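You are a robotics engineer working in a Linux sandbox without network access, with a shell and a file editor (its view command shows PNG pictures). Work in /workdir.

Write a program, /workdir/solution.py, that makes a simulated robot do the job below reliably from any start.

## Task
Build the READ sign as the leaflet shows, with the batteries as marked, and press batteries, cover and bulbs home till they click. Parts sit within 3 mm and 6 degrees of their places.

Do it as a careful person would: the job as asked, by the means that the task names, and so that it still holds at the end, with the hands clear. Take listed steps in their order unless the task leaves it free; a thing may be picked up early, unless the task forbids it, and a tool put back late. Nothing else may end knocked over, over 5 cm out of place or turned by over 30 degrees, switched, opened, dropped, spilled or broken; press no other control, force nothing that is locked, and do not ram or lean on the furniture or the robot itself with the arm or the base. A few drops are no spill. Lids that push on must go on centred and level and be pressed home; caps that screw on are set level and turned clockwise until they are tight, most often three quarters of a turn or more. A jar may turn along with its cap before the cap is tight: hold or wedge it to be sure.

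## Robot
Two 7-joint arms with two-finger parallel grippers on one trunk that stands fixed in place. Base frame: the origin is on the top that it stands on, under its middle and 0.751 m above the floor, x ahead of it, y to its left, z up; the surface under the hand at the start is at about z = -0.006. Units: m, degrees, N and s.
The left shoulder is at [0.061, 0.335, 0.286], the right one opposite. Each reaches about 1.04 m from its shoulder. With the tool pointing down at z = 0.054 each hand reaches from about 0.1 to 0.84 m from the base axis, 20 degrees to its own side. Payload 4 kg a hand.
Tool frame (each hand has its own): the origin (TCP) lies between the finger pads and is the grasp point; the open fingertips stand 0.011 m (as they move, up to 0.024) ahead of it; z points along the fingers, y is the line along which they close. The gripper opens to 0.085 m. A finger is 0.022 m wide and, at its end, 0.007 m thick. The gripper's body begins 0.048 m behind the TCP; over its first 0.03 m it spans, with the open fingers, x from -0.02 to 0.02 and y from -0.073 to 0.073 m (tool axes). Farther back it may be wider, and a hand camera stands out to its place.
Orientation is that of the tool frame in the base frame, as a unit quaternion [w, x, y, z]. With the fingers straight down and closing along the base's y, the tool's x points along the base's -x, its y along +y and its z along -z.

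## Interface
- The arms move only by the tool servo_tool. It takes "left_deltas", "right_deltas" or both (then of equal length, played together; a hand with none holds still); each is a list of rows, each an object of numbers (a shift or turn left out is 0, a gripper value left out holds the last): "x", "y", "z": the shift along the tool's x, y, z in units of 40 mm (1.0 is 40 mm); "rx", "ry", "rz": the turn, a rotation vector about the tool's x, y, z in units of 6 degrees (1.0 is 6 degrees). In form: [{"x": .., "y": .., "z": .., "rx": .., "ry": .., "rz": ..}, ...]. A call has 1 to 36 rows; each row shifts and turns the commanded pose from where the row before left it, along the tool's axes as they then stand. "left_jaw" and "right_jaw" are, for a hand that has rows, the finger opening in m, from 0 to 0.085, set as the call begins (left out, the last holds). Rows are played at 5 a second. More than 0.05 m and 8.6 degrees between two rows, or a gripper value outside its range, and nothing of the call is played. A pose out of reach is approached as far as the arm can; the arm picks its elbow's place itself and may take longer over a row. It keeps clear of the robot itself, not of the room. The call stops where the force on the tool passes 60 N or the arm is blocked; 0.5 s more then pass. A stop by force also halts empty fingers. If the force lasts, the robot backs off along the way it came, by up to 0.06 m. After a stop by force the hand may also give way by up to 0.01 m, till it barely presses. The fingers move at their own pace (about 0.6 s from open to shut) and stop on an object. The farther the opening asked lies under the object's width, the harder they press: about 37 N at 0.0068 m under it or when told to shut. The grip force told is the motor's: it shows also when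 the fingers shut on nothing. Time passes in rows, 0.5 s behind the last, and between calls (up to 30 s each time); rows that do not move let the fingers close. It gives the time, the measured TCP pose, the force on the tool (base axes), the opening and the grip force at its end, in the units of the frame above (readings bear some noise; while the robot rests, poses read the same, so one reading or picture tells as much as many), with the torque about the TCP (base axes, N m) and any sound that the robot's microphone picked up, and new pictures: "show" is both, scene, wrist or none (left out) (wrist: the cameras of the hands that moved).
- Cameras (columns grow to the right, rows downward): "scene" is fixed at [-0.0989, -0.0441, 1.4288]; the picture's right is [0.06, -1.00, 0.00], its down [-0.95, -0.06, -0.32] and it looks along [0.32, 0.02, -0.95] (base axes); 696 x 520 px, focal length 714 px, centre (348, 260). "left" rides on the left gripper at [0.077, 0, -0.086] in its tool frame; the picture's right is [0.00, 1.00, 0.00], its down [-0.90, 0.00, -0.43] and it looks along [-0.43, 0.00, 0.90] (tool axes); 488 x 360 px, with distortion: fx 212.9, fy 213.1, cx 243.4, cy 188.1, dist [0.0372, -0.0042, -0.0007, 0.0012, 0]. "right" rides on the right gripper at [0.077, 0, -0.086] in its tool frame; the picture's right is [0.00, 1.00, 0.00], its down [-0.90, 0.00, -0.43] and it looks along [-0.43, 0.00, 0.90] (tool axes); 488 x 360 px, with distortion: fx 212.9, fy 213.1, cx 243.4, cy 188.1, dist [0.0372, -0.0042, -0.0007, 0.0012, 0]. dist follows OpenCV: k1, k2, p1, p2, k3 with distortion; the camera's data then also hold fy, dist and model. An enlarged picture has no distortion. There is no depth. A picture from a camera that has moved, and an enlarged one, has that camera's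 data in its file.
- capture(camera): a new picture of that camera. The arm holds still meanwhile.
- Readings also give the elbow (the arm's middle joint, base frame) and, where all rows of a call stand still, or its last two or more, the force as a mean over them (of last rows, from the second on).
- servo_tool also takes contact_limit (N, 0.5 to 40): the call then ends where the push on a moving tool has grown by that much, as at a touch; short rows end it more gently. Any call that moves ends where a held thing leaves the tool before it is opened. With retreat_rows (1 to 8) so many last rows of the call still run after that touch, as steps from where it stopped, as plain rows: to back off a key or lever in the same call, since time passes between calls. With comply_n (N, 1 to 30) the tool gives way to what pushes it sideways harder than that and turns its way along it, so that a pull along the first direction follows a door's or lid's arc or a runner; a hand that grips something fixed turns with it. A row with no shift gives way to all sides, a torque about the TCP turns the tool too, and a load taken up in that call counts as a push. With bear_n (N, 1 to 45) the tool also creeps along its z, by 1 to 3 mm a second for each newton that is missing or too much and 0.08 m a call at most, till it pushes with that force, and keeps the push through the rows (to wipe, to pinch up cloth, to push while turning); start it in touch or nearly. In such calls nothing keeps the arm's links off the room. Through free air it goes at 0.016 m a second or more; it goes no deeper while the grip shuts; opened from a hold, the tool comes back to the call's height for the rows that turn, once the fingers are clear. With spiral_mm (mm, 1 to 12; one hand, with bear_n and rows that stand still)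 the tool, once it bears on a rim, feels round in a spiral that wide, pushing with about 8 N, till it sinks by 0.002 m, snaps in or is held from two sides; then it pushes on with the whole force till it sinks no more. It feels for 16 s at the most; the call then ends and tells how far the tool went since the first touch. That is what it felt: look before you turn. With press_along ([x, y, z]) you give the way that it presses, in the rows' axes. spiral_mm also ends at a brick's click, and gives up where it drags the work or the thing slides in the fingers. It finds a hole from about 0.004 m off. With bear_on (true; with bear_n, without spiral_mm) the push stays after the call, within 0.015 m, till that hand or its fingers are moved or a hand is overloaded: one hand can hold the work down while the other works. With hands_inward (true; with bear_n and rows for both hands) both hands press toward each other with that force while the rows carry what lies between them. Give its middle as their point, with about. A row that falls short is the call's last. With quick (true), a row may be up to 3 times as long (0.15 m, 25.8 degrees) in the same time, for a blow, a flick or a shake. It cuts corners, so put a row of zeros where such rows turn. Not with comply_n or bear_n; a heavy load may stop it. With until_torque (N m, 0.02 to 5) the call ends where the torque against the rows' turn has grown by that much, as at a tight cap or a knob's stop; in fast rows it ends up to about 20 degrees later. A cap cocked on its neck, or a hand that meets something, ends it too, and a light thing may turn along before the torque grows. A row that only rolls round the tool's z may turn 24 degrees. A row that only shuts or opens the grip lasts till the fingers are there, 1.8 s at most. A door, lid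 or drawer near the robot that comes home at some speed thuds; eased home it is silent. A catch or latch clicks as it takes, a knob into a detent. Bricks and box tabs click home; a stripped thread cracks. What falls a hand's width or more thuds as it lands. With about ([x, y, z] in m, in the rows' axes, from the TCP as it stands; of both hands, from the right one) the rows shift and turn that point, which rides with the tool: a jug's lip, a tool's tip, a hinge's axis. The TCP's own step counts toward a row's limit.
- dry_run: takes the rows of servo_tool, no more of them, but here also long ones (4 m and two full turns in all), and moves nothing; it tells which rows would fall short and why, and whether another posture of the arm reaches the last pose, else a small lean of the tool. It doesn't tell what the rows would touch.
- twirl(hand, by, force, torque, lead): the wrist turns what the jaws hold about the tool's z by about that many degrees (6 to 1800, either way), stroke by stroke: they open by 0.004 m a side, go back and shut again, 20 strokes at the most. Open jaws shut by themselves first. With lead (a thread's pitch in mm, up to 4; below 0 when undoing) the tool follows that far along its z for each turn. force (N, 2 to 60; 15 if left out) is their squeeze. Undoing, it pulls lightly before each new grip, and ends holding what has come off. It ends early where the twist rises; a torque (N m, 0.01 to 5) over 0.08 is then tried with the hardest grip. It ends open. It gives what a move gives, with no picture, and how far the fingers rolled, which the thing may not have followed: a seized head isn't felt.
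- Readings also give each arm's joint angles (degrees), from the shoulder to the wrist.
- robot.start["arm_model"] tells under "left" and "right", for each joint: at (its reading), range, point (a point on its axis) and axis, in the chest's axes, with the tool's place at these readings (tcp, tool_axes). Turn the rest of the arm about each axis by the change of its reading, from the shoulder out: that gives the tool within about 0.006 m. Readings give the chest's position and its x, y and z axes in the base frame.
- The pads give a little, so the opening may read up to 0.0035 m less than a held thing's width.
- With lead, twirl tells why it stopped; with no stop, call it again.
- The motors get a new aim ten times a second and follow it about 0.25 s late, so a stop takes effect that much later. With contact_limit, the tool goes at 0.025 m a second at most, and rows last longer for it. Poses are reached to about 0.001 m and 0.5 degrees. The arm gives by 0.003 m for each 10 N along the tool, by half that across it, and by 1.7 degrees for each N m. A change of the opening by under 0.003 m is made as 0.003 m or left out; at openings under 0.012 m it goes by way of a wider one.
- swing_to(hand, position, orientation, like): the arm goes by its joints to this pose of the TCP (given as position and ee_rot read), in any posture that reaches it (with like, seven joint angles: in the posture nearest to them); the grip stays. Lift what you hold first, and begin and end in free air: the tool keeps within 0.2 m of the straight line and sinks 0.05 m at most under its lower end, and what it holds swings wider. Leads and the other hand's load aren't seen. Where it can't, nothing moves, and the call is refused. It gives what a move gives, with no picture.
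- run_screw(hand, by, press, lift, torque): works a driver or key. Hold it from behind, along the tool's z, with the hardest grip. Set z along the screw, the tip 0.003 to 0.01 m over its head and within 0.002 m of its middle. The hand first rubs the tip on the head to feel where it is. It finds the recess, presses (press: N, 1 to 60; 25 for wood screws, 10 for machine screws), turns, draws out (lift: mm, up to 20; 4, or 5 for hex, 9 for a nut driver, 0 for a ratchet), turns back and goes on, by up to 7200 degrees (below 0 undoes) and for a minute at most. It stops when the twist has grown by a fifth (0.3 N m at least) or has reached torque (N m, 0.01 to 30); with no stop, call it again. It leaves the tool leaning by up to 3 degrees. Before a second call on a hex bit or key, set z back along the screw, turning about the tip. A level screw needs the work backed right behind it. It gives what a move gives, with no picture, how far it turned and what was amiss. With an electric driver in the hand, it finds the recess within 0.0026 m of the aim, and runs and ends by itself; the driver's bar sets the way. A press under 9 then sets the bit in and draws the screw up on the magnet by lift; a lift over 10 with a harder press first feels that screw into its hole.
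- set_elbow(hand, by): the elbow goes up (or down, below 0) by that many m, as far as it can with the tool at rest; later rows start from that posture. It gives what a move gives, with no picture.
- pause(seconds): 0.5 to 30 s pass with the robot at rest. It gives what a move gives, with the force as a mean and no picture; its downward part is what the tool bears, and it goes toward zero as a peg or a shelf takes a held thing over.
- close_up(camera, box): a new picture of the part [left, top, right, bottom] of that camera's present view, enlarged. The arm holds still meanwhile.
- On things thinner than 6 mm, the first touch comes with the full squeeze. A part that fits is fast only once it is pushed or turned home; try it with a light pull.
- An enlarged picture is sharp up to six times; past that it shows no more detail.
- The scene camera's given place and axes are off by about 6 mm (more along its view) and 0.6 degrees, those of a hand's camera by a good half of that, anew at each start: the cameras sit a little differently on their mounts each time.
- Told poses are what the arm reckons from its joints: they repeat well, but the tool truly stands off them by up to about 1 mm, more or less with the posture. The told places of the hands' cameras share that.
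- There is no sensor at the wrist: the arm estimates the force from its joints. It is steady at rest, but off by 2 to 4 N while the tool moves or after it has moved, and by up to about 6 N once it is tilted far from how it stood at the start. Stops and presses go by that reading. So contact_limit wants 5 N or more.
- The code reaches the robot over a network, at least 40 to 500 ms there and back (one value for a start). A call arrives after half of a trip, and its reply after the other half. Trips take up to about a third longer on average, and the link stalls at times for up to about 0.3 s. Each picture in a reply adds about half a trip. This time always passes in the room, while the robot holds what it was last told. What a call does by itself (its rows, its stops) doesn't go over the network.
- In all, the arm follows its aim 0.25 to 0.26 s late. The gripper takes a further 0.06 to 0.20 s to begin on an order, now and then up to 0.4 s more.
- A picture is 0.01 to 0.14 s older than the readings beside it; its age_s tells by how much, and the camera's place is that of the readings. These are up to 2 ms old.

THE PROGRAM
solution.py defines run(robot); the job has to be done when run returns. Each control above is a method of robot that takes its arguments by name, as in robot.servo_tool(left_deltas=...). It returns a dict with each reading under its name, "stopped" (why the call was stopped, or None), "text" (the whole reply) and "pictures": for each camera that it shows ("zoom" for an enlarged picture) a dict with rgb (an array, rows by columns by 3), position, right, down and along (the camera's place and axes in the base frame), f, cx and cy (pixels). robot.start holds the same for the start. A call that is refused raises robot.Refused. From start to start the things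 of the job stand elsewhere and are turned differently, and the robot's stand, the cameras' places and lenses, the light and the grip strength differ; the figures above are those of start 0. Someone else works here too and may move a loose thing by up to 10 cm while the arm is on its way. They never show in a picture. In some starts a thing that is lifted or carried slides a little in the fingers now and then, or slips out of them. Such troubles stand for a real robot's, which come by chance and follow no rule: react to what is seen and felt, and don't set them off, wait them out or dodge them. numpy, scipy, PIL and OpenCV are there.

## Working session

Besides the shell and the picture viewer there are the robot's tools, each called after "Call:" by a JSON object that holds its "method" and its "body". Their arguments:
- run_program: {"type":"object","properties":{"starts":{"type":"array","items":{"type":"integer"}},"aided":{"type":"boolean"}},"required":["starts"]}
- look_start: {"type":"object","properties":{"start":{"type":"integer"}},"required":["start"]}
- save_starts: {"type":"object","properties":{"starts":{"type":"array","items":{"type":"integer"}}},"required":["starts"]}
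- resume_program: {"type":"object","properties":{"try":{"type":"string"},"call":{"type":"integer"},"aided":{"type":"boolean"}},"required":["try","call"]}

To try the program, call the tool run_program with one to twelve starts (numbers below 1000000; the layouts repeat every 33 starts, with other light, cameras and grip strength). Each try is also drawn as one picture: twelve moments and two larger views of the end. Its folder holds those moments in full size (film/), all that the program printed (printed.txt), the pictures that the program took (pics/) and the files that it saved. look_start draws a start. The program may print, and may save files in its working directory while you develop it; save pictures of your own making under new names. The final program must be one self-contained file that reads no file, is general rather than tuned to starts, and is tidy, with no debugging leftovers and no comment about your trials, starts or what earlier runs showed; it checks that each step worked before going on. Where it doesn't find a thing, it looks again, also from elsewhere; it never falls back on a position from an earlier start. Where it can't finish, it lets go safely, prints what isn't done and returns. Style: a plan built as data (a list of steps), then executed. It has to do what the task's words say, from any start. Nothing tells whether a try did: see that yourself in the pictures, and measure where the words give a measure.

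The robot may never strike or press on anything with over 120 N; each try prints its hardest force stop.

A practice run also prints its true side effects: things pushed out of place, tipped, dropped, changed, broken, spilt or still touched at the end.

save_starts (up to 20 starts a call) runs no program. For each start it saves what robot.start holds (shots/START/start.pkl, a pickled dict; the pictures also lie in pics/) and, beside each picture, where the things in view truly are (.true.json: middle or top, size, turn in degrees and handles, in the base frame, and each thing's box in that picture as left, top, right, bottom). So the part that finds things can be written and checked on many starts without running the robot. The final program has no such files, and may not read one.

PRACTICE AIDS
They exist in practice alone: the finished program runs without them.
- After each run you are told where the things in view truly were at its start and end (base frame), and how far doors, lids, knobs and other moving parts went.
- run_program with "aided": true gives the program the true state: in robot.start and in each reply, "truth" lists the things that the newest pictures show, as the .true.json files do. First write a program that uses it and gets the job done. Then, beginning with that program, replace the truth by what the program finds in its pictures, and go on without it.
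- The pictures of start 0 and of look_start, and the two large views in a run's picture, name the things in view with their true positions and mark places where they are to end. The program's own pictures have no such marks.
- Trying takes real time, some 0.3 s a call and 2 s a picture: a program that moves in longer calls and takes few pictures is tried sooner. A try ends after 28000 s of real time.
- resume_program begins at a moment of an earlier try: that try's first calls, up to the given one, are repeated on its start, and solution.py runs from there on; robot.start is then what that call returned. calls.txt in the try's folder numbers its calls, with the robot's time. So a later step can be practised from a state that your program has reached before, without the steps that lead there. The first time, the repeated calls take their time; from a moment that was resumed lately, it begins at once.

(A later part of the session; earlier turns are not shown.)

Call:
{"method": "run_program", "body": {"starts": [41,45,58,57,33,39,63,52,49,47], "aided": true}}

```text
start 41: the program ran to its end; ended at 2469 s after 980 calls; force stops 0; side effects: none; picture: runs/017_start41/film.png
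truly, at the start (base frame, m): teal letter middle [0.352, -0.237, 0.047], turned -90.0 degrees; yellow letter middle [0.351, -0.337, 0.047], turned -90.0 degrees; pink letter middle [0.246, -0.337, 0.047], turned -90.0 degrees; rechargeable battery middle [0.486, 0.212, -0.001], turned -82.0 degrees; rechargeable battery middle [0.445, -0.116, 0.007], turned 83.0 degrees; battery cover middle [0.408, -0.078, 0.01], turned -90.0 degrees; pink bulb middle [0.377, 0.233, 0.01], turned 146.0 degrees; pink bulb middle [0.181, 0.251, 0.009], turned -141.0 degrees; yellow bulb middle [0.168, 0.333, 0.007], turned 154.0 degrees; yellow bulb middle [0.422, 0.352, 0.01], turned -57.0 degrees; teal bulb middle [0.159, 0.358, 0.002], turned -147.0 degrees; teal bulb middle [0.409, 0.296, 0.01], turned -69.0 degrees; purple bulb middle [0.363, 0.423, 0.01], turned -159.0 degrees; purple bulb middle [0.255, 0.427, 0.01], turned -165.0 degrees; violet card middle [0.645, 0.266, 0.138], turned 0.0 degrees; poppy card middle [0.645, 0.181, 0.138], turned 0.0 degrees
truly, at the end (base frame, m): teal letter middle [0.269, -0.032, 0.063], turned -90.0 degrees; yellow letter middle [0.269, 0.048, 0.063], turned -90.0 degrees; purple letter middle [0.268, -0.112, 0.063], turned -90.0 degrees; pink letter middle [0.269, 0.128, 0.063], turned -90.0 degrees; rechargeable battery middle [0.318, -0.024, 0.035], turned -90.0 degrees; rechargeable battery middle [0.319, 0.04, 0.035], turned -90.0 degrees; battery cover middle [0.318, 0.008, 0.038], turned -90.0 degrees; pink bulb middle [0.217, 0.108, 0.035], turned -119.0 degrees; pink bulb middle [0.217, 0.148, 0.035], turned -84.0 degrees; yellow bulb middle [0.217, 0.068, 0.035], turned -161.0 degrees; yellow bulb middle [0.216, 0.028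, 0.035], turned -151.0 degrees; teal bulb middle [0.216, -0.052, 0.035], turned -142.0 degrees; teal bulb middle [0.216, -0.012, 0.035], turned -166.0 degrees; purple bulb middle [0.216, -0.132, 0.035], turned 179.0 degrees; purple bulb middle [0.216, -0.092, 0.035], turned 179.0 degrees; purple t-shirt middle [0.285, 0.572, 0.036], its own corners (two of the hem, then the upper outer ends) [[0.292, 0.478, -0.004], [0.266, 0.583, -0.006], [0.413, 0.49, 0.004], [0.225, 0.504, -0.007]], the middle of its top edge [0.317, 0.682, -0.003], 12% lying open
The sign is built.
real 2804 s, cpu 432 s, 4 setbacks | #278 letter R: the letter R slipped out of the fingers | #370 letter R: the letter R or something near it has moved | #508 letter D: the letter D slipped out of the fingers | #909 purple bulb: no clear way for the left arm

start 45: the program ran to its end; ended at 2354 s after 1028 calls; force stops 0; side effects: none; picture: runs/017_start45/film.png
truly, at the start (base frame, m): teal letter middle [0.332, -0.255, 0.047], turned -95.0 degrees; yellow letter middle [0.324, -0.355, 0.047], turned -95.0 degrees; purple letter middle [0.227, -0.247, 0.047], turned -95.0 degrees; pink letter middle [0.219, -0.347, 0.047], turned -95.0 degrees; rechargeable battery middle [0.399, -0.102, 0.007], turned 133.0 degrees; rechargeable battery middle [0.44, -0.171, 0.007], turned -136.0 degrees; battery cover middle [0.478, -0.005, 0.009], turned 72.0 degrees; pink bulb middle [0.396, 0.38, 0.01], turned -33.0 degrees; pink bulb middle [0.415, 0.231, 0.01], turned 75.0 degrees; yellow bulb middle [0.437, 0.347, 0.01], turned 21.0 degrees; yellow bulb middle [0.227, 0.402, 0.01], turned -81.0 degrees; teal bulb middle [0.396, 0.29, 0.01], turned -72.0 degrees; teal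 bulb middle [0.195, 0.217, 0.009], turned -120.0 degrees; purple bulb middle [0.183, 0.258, 0.002], turned -126.0 degrees; purple bulb middle [0.463, 0.259, 0.01], turned 78.0 degrees; leaflet middle [0.657, 0.047, 0.345], turned -95.0 degrees
truly, at the end (base frame, m): teal letter middle [0.264, -0.045, 0.063], turned -95.0 degrees; yellow letter middle [0.271, 0.035, 0.063], turned -95.0 degrees; purple letter middle [0.257, -0.124, 0.063], turned -95.0 degrees; pink letter middle [0.277, 0.116, 0.063], turned -95.0 degrees; rechargeable battery middle [0.32, 0.023, 0.035], turned -95.0 degrees; rechargeable battery middle [0.314, -0.04, 0.035], turned -96.0 degrees; battery cover middle [0.317, -0.008, 0.038], turned -95.0 degrees; pink bulb middle [0.224, 0.099, 0.035], turned -156.0 degrees; pink bulb middle [0.227, 0.139, 0.035], turned 159.0 degrees; yellow bulb middle [0.217, 0.02, 0.035], turned -170.0 degrees; yellow bulb middle [0.22, 0.06, 0.035], turned -171.0 degrees; teal bulb middle [0.211, -0.06, 0.035], turned -170.0 degrees; teal bulb middle [0.214, -0.02, 0.035], turned -131.0 degrees; purple bulb middle [0.207, -0.1, 0.035], turned 117.0 degrees; purple bulb middle [0.204, -0.14, 0.035], turned 160.0 degrees; purple t-shirt middle [0.326, 0.556, 0.036], its own corners (two of the hem, then the upper outer ends) [[0.326, 0.462, -0.004], [0.308, 0.569, -0.006], [0.448, 0.466, 0.004], [0.261, 0.493, -0.007]], the middle of its top edge [0.367, 0.664, -0.003], 12% lying open
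The sign is built.
real 2740 s, cpu 345 s, 10 setbacks | #155 battery: the fingers missed it | #168 battery: the battery or something near it has moved | #572 pink bulb: it does not go into its seat the way that it is held | #813 purple bulb: the fingers met something on their way down | #832 purple bulb: the fingers met something on their way down

start 58: the program ran to its end; ended at 2057 s after 933 calls; force stops 0; side effects: none; picture: runs/017_start58/film.png
truly, at the start (base frame, m): teal letter middle [0.337, -0.282, 0.051], turned -93.0 degrees; yellow letter middle [0.332, -0.382, 0.051], turned -93.0 degrees; purple letter middle [0.232, -0.277, 0.051], turned -93.0 degrees; pink letter middle [0.227, -0.377, 0.051], turned -93.0 degrees; rechargeable battery middle [0.38, -0.015, 0.011], turned -44.0 degrees; rechargeable battery middle [0.45, -0.18, 0.011], turned -146.0 degrees; battery cover middle [0.47, 0.004, 0.014], turned 93.0 degrees; pink bulb middle [0.428, 0.198, 0.014], turned -33.0 degrees; pink bulb middle [0.155, 0.295, 0.007], turned -150.0 degrees; yellow bulb middle [0.297, 0.42, 0.007], turned -12.0 degrees; yellow bulb middle [0.108, 0.194, 0.007], turned 0.0 degrees; teal bulb middle [0.383, 0.351, 0.014], turned -25.0 degrees; purple bulb middle [0.365, 0.282, 0.014], turned -137.0 degrees; purple bulb middle [0.192, 0.246, 0.014], turned 150.0 degrees; wing nut middle [0.53, -0.086, 0.138], turned -93.0 degrees; leaflet middle [0.656, 0.007, 0.35], turned -84.0 degrees
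truly, at the end (base frame, m): teal letter middle [0.261, -0.073, 0.067], turned -93.0 degrees; yellow letter middle [0.265, 0.007, 0.067], turned -92.0 degrees; purple letter middle [0.257, -0.154, 0.067], turned -92.0 degrees; pink letter middle [0.268, 0.087, 0.067], turned -92.0 degrees; rechargeable battery middle [0.314, -0.004, 0.039], turned -92.0 degrees; rechargeable battery middle [0.311, -0.068, 0.04], turned -92.0 degrees; battery cover middle [0.312, -0.036, 0.043], turned 88.0 degrees; pink bulb middle [0.215, 0.069, 0.04], turned -153.0 degrees; pink bulb middle [0.217, 0.109, 0.04], turned 14.0 degrees; yellow bulb middle [0.211, -0.011, 0.04], turned 61.0 degrees; yellow bulb middle [0.213, 0.029, 0.04], turned 121.0 degrees; teal bulb middle [0.208, -0.091, 0.04], turned 56.0 degrees; teal bulb middle [0.21, -0.051, 0.04], turned -168.0 degrees; purple bulb middle [0.204, -0.171, 0.04], turned 161.0 degrees; purple bulb middle [0.206, -0.131, 0.04], turned 117.0 degrees; purple t-shirt middle [0.303, 0.529, 0.041], its own corners (two of the hem, then the upper outer ends) [[0.307, 0.435, -0.001], [0.285, 0.541, -0.002], [0.428, 0.443, 0.009], [0.24, 0.464, -0.002]], the middle of its top edge [0.34, 0.638, 0.001], 12% lying open
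The sign is built.
real 2460 s, cpu 228 s, 1 setbacks | #707 teal bulb: the fingers met something on their way down

start 57: the program ran to its end; ended at 2159 s after 976 calls; force stops 0; side effects: none; picture: runs/017_start57/film.png
truly, at the start (base frame, m): teal letter middle [0.356, -0.354, 0.054], turned -91.0 degrees; yellow letter middle [0.355, -0.454, 0.054], turned -91.0 degrees; purple letter middle [0.251, -0.353, 0.054], turned -91.0 degrees; pink letter middle [0.25, -0.453, 0.054], turned -91.0 degrees; rechargeable battery middle [0.459, 0.1, 0.014], turned 29.0 degrees; rechargeable battery middle [0.472, -0.078, 0.014], turned -115.0 degrees; battery cover middle [0.377, -0.184, 0.017], turned 86.0 degrees; pink bulb middle [0.45, 0.213, 0.017], turned -58.0 degrees; pink bulb middle [0.246, 0.171, 0.029], turned -91.0 degrees; yellow bulb middle [0.169, 0.284, 0.01], turned -121.0 degrees; yellow bulb middle [0.19, 0.195, 0.017], turned 93.0 degrees; teal bulb middle [0.161, 0.231, 0.01], turned 177.0 degrees; teal bulb middle [0.405, 0.302, 0.017], turned 31.0 degrees; purple bulb middle [0.396, 0.15, 0.017], turned -160.0 degrees; purple bulb middle [0.369, 0.241, 0.017], turned 77.0 degrees; blotter pad middle [0.646, -0.372, 0.146], turned -1.0 degrees
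truly, at the end (base frame, m): teal letter middle [0.273, -0.149, 0.07], turned -91.0 degrees; purple letter middle [0.271, -0.229, 0.07], turned -91.0 degrees; rechargeable battery middle [0.323, -0.142, 0.042], turned -91.0 degrees; rechargeable battery middle [0.323, -0.078, 0.042], turned -90.0 degrees; battery cover middle [0.323, -0.11, 0.046], turned -90.0 degrees; pink bulb middle [0.222, -0.009, 0.043], turned -166.0 degrees; pink bulb middle [0.223, 0.031, 0.043], turned 141.0 degrees; yellow bulb middle [0.221, -0.089, 0.043], turned 179.0 degrees; yellow bulb middle [0.222, -0.049, 0.043], turned -166.0 degrees; teal bulb middle [0.221, -0.129, 0.043], turned -166.0 degrees; teal bulb middle [0.22, -0.169, 0.043], turned 118.0 degrees; purple bulb middle [0.22, -0.209, 0.043], turned 180.0 degrees; purple bulb middle [0.219, -0.249, 0.043], turned -106.0 degrees; purple t-shirt middle [0.291, 0.455, 0.044], its own corners (two of the hem, then the upper outer ends) [[0.298, 0.361, 0.003], [0.272, 0.466, 0.001], [0.419, 0.373, 0.012], [0.23, 0.387, 0.001]], the middle of its top edge [0.324, 0.565, 0.004], 12% lying open; blotter pad middle [0.646, -0.372, 0.146], turned -1.0 degrees
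The sign is built.
real 2513 s, cpu 290 s, 5 setbacks | #201 cover: the cover or something near it has moved | #218 cover: the cover or something near it has moved | #281 cover: the cover or something near it has moved | #298 cover: the cover or something near it has moved | #315 cover: the cover or something near it has moved

start 33: the program ran to its end; ended at 1773 s after 768 calls; force stops 0; side effects: none; picture: runs/017_start33/film.png
truly, at the start (base frame, m): teal letter middle [0.369, -0.275, 0.051], turned -90.0 degrees; yellow letter middle [0.369, -0.375, 0.051], turned -90.0 degrees; purple letter middle [0.264, -0.274, 0.051], turned -90.0 degrees; pink letter middle [0.264, -0.374, 0.051], turned -90.0 degrees; rechargeable battery middle [0.462, -0.22, 0.011], turned -10.0 degrees; rechargeable battery middle [0.327, -0.238, 0.011], turned 66.0 degrees; battery cover middle [0.446, -0.141, 0.014], turned 37.0 degrees; pink bulb middle [0.467, 0.237, 0.014], turned -66.0 degrees; pink bulb middle [0.213, 0.192, 0.014], turned -3.0 degrees; yellow bulb middle [0.201, 0.246, 0.014], turned -139.0 degrees; yellow bulb middle [0.327, 0.201, 0.026], turned -90.0 degrees; teal bulb middle [0.451, 0.32, 0.014], turned -8.0 degrees; teal bulb middle [0.387, 0.342, 0.014], turned 174.0 degrees; purple bulb middle [0.381, 0.267, 0.014], turned -17.0 degrees; purple bulb middle [0.2, 0.381, 0.013], turned -112.0 degrees; wing nut middle [0.554, -0.071, 0.138], turned -90.0 degrees
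truly, at the end (base frame, m): teal letter middle [0.286, -0.069, 0.067], turned -90.0 degrees; yellow letter middle [0.286, 0.011, 0.067], turned -90.0 degrees; purple letter middle [0.285, -0.15, 0.067], turned -90.0 degrees; pink letter middle [0.286, 0.091, 0.067], turned -90.0 degrees; rechargeable battery middle [0.336, 0.002, 0.039], turned -90.0 degrees; rechargeable battery middle [0.336, -0.062, 0.039], turned -90.0 degrees; battery cover middle [0.336, -0.03, 0.042], turned 90.0 degrees; pink bulb middle [0.234, 0.071, 0.039], turned -136.0 degrees; pink bulb middle [0.235, 0.111, 0.039], turned -151.0 degrees; yellow bulb middle [0.234, -0.009, 0.039], turned 136.0 degrees; yellow bulb middle [0.234, 0.031, 0.039], turned -21.0 degrees; teal bulb middle [0.234, -0.049, 0.039], turned 119.0 degrees; teal bulb middle [0.233, -0.089, 0.039], turned -180.0 degrees; purple bulb middle [0.233, -0.129, 0.039], turned 119.0 degrees; purple bulb middle [0.233, -0.169, 0.039], turned 159.0 degrees; purple t-shirt middle [0.302, 0.534, 0.04], its own corners (two of the hem, then the upper outer ends) [[0.309, 0.44, 0.0], [0.283, 0.545, -0.002], [0.43, 0.453, 0.008], [0.242, 0.466, -0.003]], the middle of its top edge [0.335, 0.644, 0.001], 12% lying open
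The sign is built.
real 2138 s, cpu 178 s, 0 setbacks

start 39: the program ran to its end; ended at 2226 s after 907 calls; force stops 0; side effects: none; picture: runs/017_start39/film.png
truly, at the start (base frame, m): teal letter middle [0.352, -0.201, 0.05], turned -90.0 degrees; yellow letter middle [0.353, -0.301, 0.05], turned -90.0 degrees; purple letter middle [0.247, -0.202, 0.05], turned -90.0 degrees; pink letter middle [0.248, -0.302, 0.05], turned -90.0 degrees; rechargeable battery middle [0.441, 0.164, 0.01], turned -6.0 degrees; rechargeable battery middle [0.427, 0.022, 0.01], turned -12.0 degrees; battery cover middle [0.467, -0.126, 0.013], turned 88.0 degrees; pink bulb middle [0.409, 0.339, 0.013], turned -106.0 degrees; pink bulb middle [0.145, 0.447, 0.005], turned -149.0 degrees; yellow bulb middle [0.233, 0.418, 0.025], turned -90.0 degrees; yellow bulb middle [0.272, 0.461, 0.013], turned 142.0 degrees; teal bulb middle [0.414, 0.4, 0.013], turned -46.0 degrees; teal bulb middle [0.391, 0.306, 0.013], turned 7.0 degrees; purple bulb middle [0.356, 0.408, 0.013], turned -72.0 degrees; purple bulb middle [0.136, 0.396, 0.005], turned 109.0 degrees; wing nut middle [0.534, 0.005, 0.137], turned -90.0 degrees
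truly, at the end (base frame, m): teal letter middle [0.266, 0.003, 0.066], turned -89.0 degrees; yellow letter middle [0.265, 0.083, 0.066], turned -89.0 degrees; purple letter middle [0.267, -0.078, 0.066], turned -89.0 degrees; rechargeable battery middle [0.316, 0.011, 0.038], turned -89.0 degrees; rechargeable battery middle [0.315, 0.075, 0.038], turned -89.0 degrees; battery cover middle [0.315, 0.043, 0.041], turned 91.0 degrees; pink bulb middle [0.212, 0.182, 0.038], turned -136.0 degrees; pink bulb middle [0.212, 0.142, 0.038], turned -120.0 degrees; yellow bulb middle [0.213, 0.102, 0.038], turned 91.0 degrees; yellow bulb middle [0.213, 0.062, 0.038], turned -135.0 degrees; teal bulb middle [0.214, -0.018, 0.038], turned -165.0 degrees; teal bulb middle [0.214, 0.022, 0.038], turned -150.0 degrees; purple bulb middle [0.215, -0.098, 0.038], turned -180.0 degrees; purple bulb middle [0.215, -0.058, 0.038], turned -131.0 degrees; purple t-shirt middle [0.274, 0.607, 0.039], its own corners (two of the hem, then the upper outer ends) [[0.282, 0.513, -0.001], [0.254, 0.618, -0.003], [0.403, 0.528, 0.007], [0.214, 0.538, -0.003]], the middle of its top edge [0.305, 0.718, 0.0], 12% lying open
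The sign is built.
real 2390 s, cpu 217 s, 2 setbacks | #194 cover: cannot make out the cover in the fingers | #792 purple bulb: it does not go into its seat the way that it is he

start 63: the program ran to its end; ended at 1716 s after 807 calls; force stops 0; side effects: none; picture: runs/017_start63/film.png
truly, at the start (base frame, m): teal letter middle [0.37, -0.235, 0.051], turned -93.0 degrees; yellow letter middle [0.364, -0.335, 0.051], turned -93.0 degrees; purple letter middle [0.265, -0.229, 0.051], turned -93.0 degrees; pink letter middle [0.26, -0.329, 0.051], turned -93.0 degrees; rechargeable battery middle [0.504, 0.198, 0.011], turned -11.0 degrees; rechargeable battery middle [0.436, 0.177, 0.011], turned -122.0 degrees; battery cover middle [0.51, -0.071, 0.011], turned 87.0 degrees; pink bulb middle [0.233, 0.432, 0.014], turned 47.0 degrees; pink bulb middle [0.469, 0.373, 0.014], turned 53.0 degrees; yellow bulb middle [0.201, 0.379, 0.006], turned -115.0 degrees; teal bulb middle [0.403, 0.244, 0.014], turned -148.0 degrees; teal bulb middle [0.423, 0.318, 0.014], turned 68.0 degrees; purple bulb middle [0.171, 0.114, 0.007], turned -179.0 degrees; purple bulb middle [0.422, 0.37, 0.014], turned 31.0 degrees; wing nut middle [0.568, 0.039, 0.138], turned -93.0 degrees; poppy card middle [0.683, 0.168, 0.143], turned -3.0 degrees
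truly, at the end (base frame, m): teal letter middle [0.297, -0.026, 0.067], turned -93.0 degrees; yellow letter middle [0.301, 0.054, 0.067], turned -93.0 degrees; purple letter middle [0.292, -0.105, 0.067], turned -93.0 degrees; pink letter middle [0.306, 0.134, 0.067], turned -93.0 degrees; rechargeable battery middle [0.347, -0.021, 0.039], turned -93.0 degrees; rechargeable battery middle [0.351, 0.043, 0.039], turned -93.0 degrees; battery cover middle [0.349, 0.011, 0.042], turned -93.0 degrees; pink bulb middle [0.252, 0.117, 0.039], turned -138.0 degrees; teal bulb middle [0.246, -0.003, 0.039], turned -169.0 degrees; teal bulb middle [0.244, -0.043, 0.039], turned -169.0 degrees; purple bulb middle [0.242, -0.083, 0.039], turned 178.0 degrees; purple bulb middle [0.239, -0.123, 0.039], turned 177.0 degrees; purple t-shirt middle [0.342, 0.576, 0.04], its own corners (two of the hem, then the upper outer ends) [[0.345, 0.482, 0.0], [0.324, 0.588, -0.002], [0.466, 0.489, 0.008], [0.279, 0.511, -0.002]], the middle of its top edge [0.38, 0.685, 0.001], 12% lying open
The sign is built.
real 1981 s, cpu 206 s, 0 setbacks

start 52: the program ran to its end; ended at 1995 s after 793 calls; force stops 0; side effects: none; picture: runs/017_start52/film.png
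truly, at the start (base frame, m): teal letter middle [0.324, -0.278, 0.053], turned -94.0 degrees; yellow letter middle [0.318, -0.378, 0.053], turned -94.0 degrees; purple letter middle [0.219, -0.272, 0.053], turned -94.0 degrees; pink letter middle [0.213, -0.372, 0.053], turned -94.0 degrees; rechargeable battery middle [0.348, -0.068, 0.013], turned 89.0 degrees; rechargeable battery middle [0.368, -0.233, 0.013], turned 78.0 degrees; battery cover middle [0.445, -0.088, 0.016], turned 54.0 degrees; pink bulb middle [0.373, 0.309, 0.015], turned 103.0 degrees; pink bulb middle [0.193, 0.171, 0.015], turned -79.0 degrees; yellow bulb middle [0.328, 0.386, 0.015], turned -171.0 degrees; yellow bulb middle [0.309, 0.2, 0.028], turned -94.0 degrees; teal bulb middle [0.188, 0.318, 0.015], turned -168.0 degrees; teal bulb middle [0.407, 0.387, 0.015], turned 63.0 degrees; purple bulb middle [0.191, 0.234, 0.015], turned 104.0 degrees; purple bulb middle [0.421, 0.234, 0.015], turned -80.0 degrees; wing nut middle [0.525, -0.005, 0.14], turned -94.0 degrees
truly, at the end (base frame, m): teal letter middle [0.253, -0.069, 0.069], turned -94.0 degrees; yellow letter middle [0.258, 0.011, 0.069], turned -94.0 degrees; purple letter middle [0.248, -0.148, 0.069], turned -93.0 degrees; pink letter middle [0.263, 0.091, 0.069], turned -94.0 degrees; rechargeable battery middle [0.307, 0.0, 0.041], turned -94.0 degrees; rechargeable battery middle [0.303, -0.064, 0.041], turned -94.0 degrees; battery cover middle [0.305, -0.032, 0.044], turned 87.0 degrees; pink bulb middle [0.21, 0.074, 0.041], turned -139.0 degrees; pink bulb middle [0.212, 0.114, 0.041], turned 143.0 degrees; yellow bulb middle [0.205, -0.006, 0.041], turned -154.0 degrees; yellow bulb middle [0.207,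 0.034, 0.041], turned -6.0 degrees; teal bulb middle [0.202, -0.045, 0.041], turned -169.0 degrees; teal bulb middle [0.2, -0.085, 0.041], turned -170.0 degrees; purple bulb middle [0.197, -0.125, 0.041], turned 176.0 degrees; purple bulb middle [0.195, -0.165, 0.041], turned 176.0 degrees; purple t-shirt middle [0.303, 0.533, 0.042], its own corners (two of the hem, then the upper outer ends) [[0.305, 0.439, 0.001], [0.285, 0.545, 0.0], [0.426, 0.445, 0.01], [0.239, 0.469, -0.001]], the middle of its top edge [0.342, 0.641, 0.002], 12% lying open
The sign is built.
real 2399 s, cpu 256 s, 0 setbacks

start 49: the program ran to its end; ended at 2096 s after 825 calls; force stops 0; side effects: none; picture: runs/017_start49/film.png
truly, at the start (base frame, m): teal letter middle [0.322, -0.295, 0.05], turned -88.0 degrees; yellow letter middle [0.325, -0.395, 0.05], turned -88.0 degrees; purple letter middle [0.217, -0.298, 0.05], turned -88.0 degrees; pink letter middle [0.22, -0.398, 0.05], turned -88.0 degrees; rechargeable battery middle [0.412, 0.144, 0.01], turned -85.0 degrees; rechargeable battery middle [0.428, -0.084, 0.01], turned -4.0 degrees; battery cover middle [0.367, -0.179, 0.013], turned 84.0 degrees; pink bulb middle [0.135, 0.204, 0.013], turned -153.0 degrees; pink bulb middle [0.324, 0.211, 0.013], turned -35.0 degrees; yellow bulb middle [0.255, 0.376, 0.012], turned 86.0 degrees; yellow bulb middle [0.325, 0.349, 0.013], turned -81.0 degrees; teal bulb middle [0.401, 0.237, 0.013], turned 0.0 degrees; teal bulb middle [0.206, 0.361, 0.013], turned -54.0 degrees; purple bulb middle [0.091, 0.267, 0.006], turned -146.0 degrees; purple bulb middle [0.144, 0.156, 0.013], turned 94.0 degrees; wing nut middle [0.497, -0.005, 0.137], turned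 -88.0 degrees
truly, at the end (base frame, m): teal letter middle [0.231, -0.093, 0.066], turned -88.0 degrees; yellow letter middle [0.229, -0.013, 0.066], turned -88.0 degrees; purple letter middle [0.233, -0.172, 0.066], turned -88.0 degrees; pink letter middle [0.227, 0.067, 0.066], turned -88.0 degrees; rechargeable battery middle [0.281, -0.084, 0.038], turned -88.0 degrees; rechargeable battery middle [0.279, -0.02, 0.038], turned -88.0 degrees; battery cover middle [0.28, -0.052, 0.041], turned 92.0 degrees; pink bulb middle [0.174, 0.085, 0.038], turned 152.0 degrees; pink bulb middle [0.175, 0.045, 0.038], turned 120.0 degrees; yellow bulb middle [0.176, 0.005, 0.038], turned -164.0 degrees; yellow bulb middle [0.177, -0.035, 0.038], turned -163.0 degrees; teal bulb middle [0.178, -0.075, 0.038], turned -163.0 degrees; teal bulb middle [0.18, -0.115, 0.038], turned -178.0 degrees; purple bulb middle [0.182, -0.194, 0.038], turned -92.0 degrees; purple bulb middle [0.181, -0.155, 0.038], turned 166.0 degrees; purple t-shirt middle [0.225, 0.511, 0.039], its own corners (two of the hem, then the upper outer ends) [[0.236, 0.417, -0.001], [0.206, 0.521, -0.003], [0.357, 0.434, 0.008], [0.168, 0.441, -0.003]], the middle of its top edge [0.254, 0.622, 0.0], 12% lying open
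The sign is built.
real 2483 s, cpu 308 s, 1 setbacks | #441 pink bulb: the fingers met something on their way down

start 47: the program ran to its end; ended at 2513 s after 1253 calls; force stops 0; side effects: none; picture: runs/017_start47/film.png
truly, at the start (base frame, m): teal letter middle [0.348, -0.332, 0.049], turned -91.0 degrees; yellow letter middle [0.347, -0.432, 0.049], turned -91.0 degrees; purple letter middle [0.243, -0.331, 0.049], turned -91.0 degrees; pink letter middle [0.242, -0.431, 0.049], turned -91.0 degrees; rechargeable battery middle [0.482, 0.122, 0.007], turned 175.0 degrees; rechargeable battery middle [0.378, 0.068, 0.009], turned 102.0 degrees; battery cover middle [0.422, -0.241, 0.012], turned -174.0 degrees; pink bulb middle [0.426, 0.24, 0.012], turned -8.0 degrees; pink bulb middle [0.166, 0.17, 0.007], turned -115.0 degrees; yellow bulb middle [0.13, 0.35, 0.004], turned 139.0 degrees; yellow bulb middle [0.31, 0.145, 0.024], turned -91.0 degrees; teal bulb middle [0.412, 0.181, 0.012], turned -148.0 degrees; teal bulb middle [0.399, 0.301, 0.012], turned 45.0 degrees; purple bulb middle [0.355, 0.228, 0.012], turned -130.0 degrees; purple bulb middle [0.366, 0.146, 0.012], turned -1.0 degrees; leaflet middle [0.661, -0.012, 0.347], turned -81.0 degrees
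truly, at the end (base frame, m): teal letter middle [0.282, -0.29, 0.017], turned -117.0 degrees; yellow letter middle [0.268, -0.046, 0.065], turned -91.0 degrees; purple letter middle [0.265, -0.206, 0.065], turned -91.0 degrees; pink letter middle [0.269, 0.034, 0.065], turned -91.0 degrees; rechargeable battery middle [0.316, -0.118, 0.037], turned -90.0 degrees; rechargeable battery middle [0.317, -0.054, 0.037], turned -91.0 degrees; battery cover middle [0.317, -0.086, 0.04], turned -91.0 degrees; pink bulb middle [0.426, 0.24, 0.012], turned -8.0 degrees; pink bulb middle [0.166, 0.17, 0.007], turned -115.0 degrees; yellow bulb middle [0.13, 0.35, 0.004], turned 139.0 degrees; yellow bulb middle [0.31, 0.145, 0.024], turned -91.0 degrees; teal bulb middle [0.412, 0.181, 0.012], turned -150.0 degrees; teal bulb middle [0.399, 0.301, 0.012], turned 45.0 degrees; purple bulb middle [0.355, 0.228, 0.012], turned -131.0 degrees; purple bulb middle [0.366, 0.146, 0.012], turned -3.0 degrees; purple t-shirt middle [0.287, 0.478, 0.038], its own corners (two of the hem, then the upper outer ends) [[0.294, 0.384, -0.002], [0.268, 0.489, -0.004], [0.415, 0.395, 0.006], [0.226, 0.41, -0.005]], the middle of its top edge [0.321, 0.587, -0.001], 12% lying open
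Not done: letter A, pink bulb, pink bulb, yellow bulb, yellow bulb, teal bulb, teal bulb, purple bulb, purple bulb
real 2519 s, cpu 239 s, 14 setbacks | #316 letter A: the right arm stopped on its way: stopped (right hand | #317 letter A: the letter A slipped out of the fingers | #426 letter A: it is nowhere to be seen | #530 letter A: it is nowhere to be seen | #635 letter A: the letter A or something near it has moved
```

```bash
cd /workdir && ls && ls dev src && wc -l src/*.py && cat dev/lg && ls -d runs/* tries/* 2>/dev/null | tail -20
```

```text
dev
pics
runs
shots
solution.py
src
start0
dev:
allt.pkl
c28.py
cal0.py
cal007.pkl
dbg.py
ed.py
exp_lib.py
frames.pkl
hooks.py
lay.py
lg
lib0.py
load.py
mk.sh
mont.py
pm.py
s28.py
x1.py
x2.py
x3.py

src:
10_geometry.py
20_arm.py
40_vision.py
45_kit.py
46_parts.py
47_finding.py
48_plan.py
50_rig.py
60_sign.py
70_bench.py
75_lookout.py
80_planner.py
90_builder.py
   203 src/10_geometry.py
   140 src/20_arm.py
   214 src/40_vision.py
    38 src/45_kit.py
   135 src/46_parts.py
   186 src/47_finding.py
    33 src/48_plan.py
   307 src/50_rig.py
    90 src/60_sign.py
   162 src/70_bench.py
   143 src/75_lookout.py
   262 src/80_planner.py
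   247 src/90_builder.py
  2160 total
#!/bin/sh
# lg start  -> compact log of the newest run of this start
f=$(ls -d /workdir/runs/*_start$1 | tail -1)/log.txt
sed -e 's/STOP stopped in row [0-9]* ([a-z]* hand): the force on the tool changed[^{]*/TOUCH /' -e 's/; the commanded pose[^{]*/ /' -e "s/{'contact_limit': [0-9]*}//" -e "s/[{, ]*'stop\(ped in\|s so far\).*//" -e 's/  */ /g' $f
runs/014_start8
runs/015_start28
runs/015_start3
runs/015_start7
runs/016_start12
runs/016_start25
runs/016_start28
runs/016_start3
runs/016_start7
runs/016_start8
runs/017_start33
runs/017_start39
runs/017_start41
runs/017_start45
runs/017_start47
runs/017_start49
runs/017_start52
runs/017_start57
runs/017_start58
runs/017_start63
```

```bash
cd /workdir && cat dev/load.py dev/hooks.py dev/ed.py dev/mk.sh
```

```text
import glob,pickle,sys,time
for f in sorted(glob.glob('/workdir/src/*.py')): exec(compile(open(f).read(),f,'exec'))
np.set_printoptions(precision=2,suppress=True,linewidth=200)
def load(f):
    def back(o):
        if isinstance(o,dict) and 'View' in o:
            d=o['View']; d['rgb']=np.float32(d['rgb'])/(200 if d['rgb'].dtype==np.uint8 else 1); d.pop('tool',0); d.pop('jaw',0); d['screens']=[Solid(*s) for s in d['screens']]; return View(**d)
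        if isinstance(o,list): return [back(x) for x in o]
        if isinstance(o,dict): return {k:back(v) for k,v in o.items()}
        return o
    return back(pickle.load(open(f,'rb')))
def bgr(rgb): return np.ascontiguousarray((np.clip(rgb,0,1)*255).astype('u1')[...,::-1])
def draw(view,items,sc=2,reach=0.001,screens=None):
    im=cv2.resize(bgr(view.rgb),None,fx=sc,fy=sc,interpolation=cv2.INTER_CUBIC)
    for pieces,frame in items:
        S=inverse(view.camera)@frame
        for P,_,_ in view.outline(pieces,S):
            for u in view.pixels(apply(S,P)): cv2.circle(im,tuple(np.int32(np.round((u+.5)*sc-.5))),1,(255,0,0),-1)
        if reach:
            e,_=view.edges(pieces,S,reach,view.screens if screens is None else screens)
            for u in e[:,3:5]: cv2.circle(im,tuple(np.int32(np.round((u+.5)*sc-.5))),1,(0,0,255),-1)
    return im
def mont(ims,cols,f='/tmp/a.png',labels=None):
    H=max(i.shape[0] for i in ims);W=max(i.shape[1] for i in ims); M=np.zeros((-(-len(ims)//cols)*H,cols*W,3),np.uint8)
    for k,i in enumerate(ims):
        y,x=k//cols*H,k%cols*W; M[y:y+i.shape[0],x:x+i.shape[1]]=i
        if labels: cv2.putText(M,str(labels[k]),(x+2,y+14),0,0.5,(0,0,255),1)
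    cv2.imwrite(f,M)
def ortho(view,O,U,V,nu,nv,s,step=None,u0=0,v0=0,su=1,sv=1):
    a,b=np.meshgrid((np.arange(nu)-nu/2)*s,(np.arange(nv)-nv/2)*s)
    im=bgr(view.colours_at(view.project(np.array(O)+a[...,None]*np.array(U)+b[...,None]*np.array(V))))
    if step:
        ov=im.copy()
        for k in range(-60,60):
            x=int(round(nu/2+k*step/s)); y=int(round(nv/2+k*step/s)); cv2.line(ov,(x,0),(x,nv),(255,0,0),1); cv2.line(ov,(0,y),(nu,y),(255,0,0),1)
        im=cv2.addWeighted(im,.75,ov,.25,0)
        for k in range(-60,60):
            x=int(round(nu/2+k*step/s)); y=int(round(nv/2+k*step/s))
            cv2.putText(im,'%d'%round((u0+su*k*step)*1000),(x,10),0,0.35,(0,0,255)); cv2.putText(im,'%d'%round((v0+sv*k*step)*1000),(0,y),0,0.35,(0,0,255))
    return im
A=pickle.load(open('/workdir/dev/allt.pkl','rb'))
class R0: pass
def rig_of(k):
    r=R0(); r.start=pickle.load(open(f'/workdir/shots/{k%33}/start.pkl','rb')); return Rig(r)
KINDS={s.kind.name:s.kind for st in PLAN for s in st}
def middle(kind,T): return at(T,-0.007*Z*('bulb' in kind.name))

import io,os,re
SEATS=[s for st in PLAN for s in st]
def rundir(r): return sorted(glob.glob(f'/workdir/runs/*{r}' if 'start' in str(r) else f'/workdir/runs/*_start{r}'))[-1]
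def zooms(r): return sorted(glob.glob(rundir(r)+'/pics/*_zoom.png'),key=lambda f:int(os.path.basename(f).split('_')[0]))
def snaps(r):
    out=[]; f=open(rundir(r)+'/snaps.pkl','rb')
    while True:
        try: out.append(pickle.load(f))
        except EOFError: return out
def snap(r,i,raw=None,pics=True):
    class U(pickle.Unpickler):
        def persistent_load(s,p):
            return {'kind':lambda x:KINDS[x],'seat':lambda x:SEATS[x],'none':lambda x:None,'blank':lambda x:np.zeros(x,'u1'),'class':lambda x:globals()[x]}[p[0]](p[1])
    name,self,a,k=U(io.BytesIO(raw or snaps(r)[i])).load(); Z_=zooms(r) if pics else None
    def fill(o):
        if isinstance(o,View) and o.rgb is None: o.rgb=np.float32(cv2.imread(Z_[o.number])[...,::-1]/255)
        elif isinstance(o,(list,tuple)): [fill(x) for x in o]
    if pics: fill(a)
    return name,self,a
import json
def view_of(r,n,err=None):
    f=zooms(r)[n]; j=json.load(open(f[:-4]+'.json'))
    return View('?',np.float32(cv2.imread(f)[...,::-1]/255),j['f'],np.array([j['cx'],j['cy']])-.5,Rig.told_camera(j),[])
def on_sign(v,sign,screens=[]):
    "re-express the camera in the sign frame, by the marks"
    v.screens=v.screens+screens
    s,_=align_to_sign(v,sign,[0.01,0.3],(0.008,0.006,0.004)); s,sh=align_to_sign(v,s,[0.01,0.5],(0.003,0.002,0.001,0.0007))
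    v.camera=inverse(s)@v.camera; v.screens=[x.within(inverse(s)) for x in v.screens]; return sh
class Fake:
    class Refused(Exception): pass
    def __init__(s,rig): s.rig=rig; rig.robot=s; s.n=0
    def put(s,h,q):
        T=s.rig.arms[h].forward(np.array(q))[2]; st=dict(s.rig.state,stopped=None); st[h+'_position']=place_of(T); st[h+'_ee_rot']=Rotation.from_matrix(axes_of(T)).as_quat(scalar_first=True); st[h+'_joint angles']=q; s.rig.state=st; s.rig.aim[h]=T; return st
    def swing_to(s,hand,position,orientation,like): s.n+=1; return s.put(hand,like)

# ---- development only
import pickle, time, traceback, io, builtins
np.set_printoptions(precision=1, suppress=True, linewidth=200)
_LOG = open('log.txt', 'w'); _SNAP = open('snaps.pkl', 'wb'); _S = dict(n=0, pics=0, t=0, truth=[], snaps=0, depth=0, b=None, sb=[]); _RGB = {}
def log(*a): builtins.print(*a, file=_LOG, flush=True)
def print(*a):
    log('PRINT', *a)
    if str(a[0]).startswith('Setback'): _S['sb'].append('#%d %s' % (_S['n'], a[0][17:80]))
    else: builtins.print(*a)
class Spy:
    def __init__(s, robot):
        s._r = robot; s.start = robot.start; s.Refused = robot.Refused; s.keys = set(robot.start) | {'truth'}
    def __getattr__(s, name):
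        f = getattr(s._r, name)
        def call(**k):
            try: r = f(**k)
            except s._r.Refused as e:
                log('      REFUSED', name, k.get('hand'), e); raise
            _S['n'] += 1; _S['t'] = r.get('time_s', _S['t'])
            if r.get('truth'): _S['truth'] = r['truth']; _S.setdefault('truths', {})[_S['pics']] = r['truth']
            if name != 'close_up':
                h = k.get('hand') or ('left' if 'left_deltas' in k else 'right')
                o = {a: (round(b, 4) if isinstance(b, float) else b) for a, b in k.items() if a in ('contact_limit', 'bear_n', 'spiral_mm', 'comply_n', h + '_jaw')}
                ex = {a: b for a, b in r.items() if a not in s.keys and 'joints allow' not in a and 'mean force' not in a}
                log('      #%d %s %s t%.0f' % (_S['n'], name[:5], h[0], r['time_s']), np.array(r[h + '_position']) * 1e3, np.int32(r[h + '_joint angles']) if name == 'swing_to' else 'F%s' % r[h + '_ft_force'], 'w%.1f' % (r[h + '_width'] * 1e3), o or '', 'STOP ' + r['stopped'] if r['stopped'] else '', ex or '')
            return r
        return call
class _P(pickle.Pickler):
    def persistent_id(s, o):
        if isinstance(o, Kind): return ('kind', o.name)
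        if isinstance(o, Seat): return ('seat', [x for st in PLAN for x in st].index(o))
        if isinstance(o, Spy): return ('none', 0)
        if isinstance(o, np.ndarray) and o.ndim == 3 and o.size > 100000: return ('blank', o.shape)
        if isinstance(o, type) and globals().get(o.__name__) is o and o.__module__ == View.__module__: return ('class', o.__name__)
    def reducer_override(s, o):
        if isinstance(o, View):
            import copyreg
            return copyreg._reconstructor, (View, object, None), dict(o.__dict__, rgb=None, masks={})
        return NotImplemented
def _show(o):
    if isinstance(o, Part): return '<%s %s>' % (o.kind.name, 'None' if o.pose is None else '%s z%s' % (place_of(o.pose) * 1e3, np.int32([angle_between(o.pose[:3, 2], Z), heading(o.pose[:3, 2])])))
    if isinstance(o, Seat): return 'seat%d' % [x for st in PLAN for x in st].index(o)
    if isinstance(o, Move): return '<%s lean %d/%d w%.0f+%.0f tip%s c%.1f>' % (o.hand, lean_of(o.grip.tool), lean_of(o.goal @ o.grip.in_part), o.grip.width * 1e3, (o.grip.opening - o.grip.width) * 1e3, 1e3 * at(o.grip.in_part, fingertip(o.grip.width) * Z), getattr(o, 'cost', 0))
    if isinstance(o, Fit): return '<fit %s/%s>' % (o.hits, o.wanted)
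    if isinstance(o, Kind): return o.name
    if isinstance(o, (float, np.floating)): return '%.4f' % o
    if isinstance(o, (str, bool, np.bool_, int)) or o is None: return str(o)
    return '.'
def _wrap(cls, name, snap=False):
    if not hasattr(cls, name): return
    f = getattr(cls, name)
    def g(self, *a, **k):
        tag = ''
        if snap:
            buf = io.BytesIO(); _P(buf).dump((name, self, a, k)); pickle.dump(buf.getvalue(), _SNAP); _SNAP.flush(); tag = 'S%d' % _S['snaps']; _S['snaps'] += 1
        head = ' ' * _S['depth'] + name + ' ' + tag; t = time.process_time()
        if not snap: log(head, *map(_show, a))
        before = {p: p.is_lost for p in self.parts} if cls is Bench else {}
        sign = getattr(self, 'sign', None)
        _S['depth'] += 1
        try: r = f(self, *a, **k)
        finally: _S['depth'] -= 1
        if snap or r is not None and _show(r) != '.':
            log(head, *(map(_show, a) if snap else []), '->', _show(r), *[_show(p) for p in before if before[p] != p.is_lost], '%.0fs' % (time.process_time() - t),
                *(['sign', 1e3 * place_of(inverse(sign) @ self.sign), '%.2f' % heading((inverse(sign) @ self.sign)[:3, 0])] if sign is not None and sign is not self.sign else []))
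        return r
    setattr(cls, name, g)
for _n in 'work_on make_way pick let_go lay_down insert press drag lower finish'.split(): _wrap(Builder, _n)
for _n in 'survey inspect search_sign'.split(): _wrap(Lookout, _n)
for _n in 'measure review discover track_sign still_there sits_home'.split(): _wrap(Bench, _n, True)
for _n in 'move goal_for press drag'.split(): _wrap(Planner, _n, True)
_go = Rig.go
def _go2(self, *a):
    try: _go(self, *a)
    except Setback:
        buf = io.BytesIO(); _P(buf).dump(('go', self, a, {})); pickle.dump(buf.getvalue(), _SNAP); _SNAP.flush(); log('  go failed S%d' % _S['snaps']); _S['snaps'] += 1
        raise
Rig.go = _go2
_picture = Rig.picture
def _pic(self, hand, points):
    v = _picture(self, hand, points); v.number = _S['pics']; _S['pics'] += 1; return v
Rig.picture = _pic
_fit_held = fit_held
def fit_held(*a):
    buf = io.BytesIO(); _P(buf).dump(('fit_held', None, a, {})); pickle.dump(buf.getvalue(), _SNAP); _SNAP.flush(); _S['snaps'] += 1
    t = time.process_time(); fit, sf = _fit_held(*a); sign = sf.pose; kind, tool, expected, old = a[2:6]; T = kind.nearest_alike(fit.pose, expected)
    log('    fit_held S%d' % (_S['snaps'] - 1), kind.name, _show(fit), 'in tool', (place_of(T) - place_of(expected)) @ axes_of(tool) * 1e3, rotation_vector(axes_of(T) @ axes_of(expected).T) @ axes_of(tool), 'sign %.2f' % sf.share, 1e3 * place_of(inverse(old) @ sign)[:2], '%.2f' % heading((inverse(old) @ sign)[:3, 0]), '%.0fs' % (time.process_time() - t))
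    return fit, sf
_run = run
def run(robot):
    t = time.time()
    try: _run(Spy(robot))
    except Exception: log(traceback.format_exc()); builtins.print(traceback.format_exc()[-500:])
    pickle.dump(_S.get('truths'), open('truths.pkl', 'wb'))
    builtins.print('real %.0f s, cpu %.0f s, %d setbacks' % (time.time() - t, time.process_time(), len(_S['sb'])), *_S['sb'][:5], sep=' | ')
def sub(f,a,b,n=1):
    import glob
    f=glob.glob('/workdir/src/%s*'%f)[0] if isinstance(f,int) else f
    s=open(f).read(); assert a in s,(f,a); open(f,'w').write(s.replace(a,b,n))
def between(f,a,b,new):
    import glob
    f=glob.glob('/workdir/src/%s*'%f)[0]
    s=open(f).read(); i=s.index(a); j=s.index(b,i+1) if b else len(s); open(f,'w').write(s[:i]+new+s[j:])
#!/bin/sh
cd /workdir; if [ "$1" = final ]; then cat src/*.py > solution.py; else cat src/*.py dev/hooks.py "$@" > solution.py; fi; python3 -c "import ast;ast.parse(open('solution.py').read())"; wc -l solution.py
```

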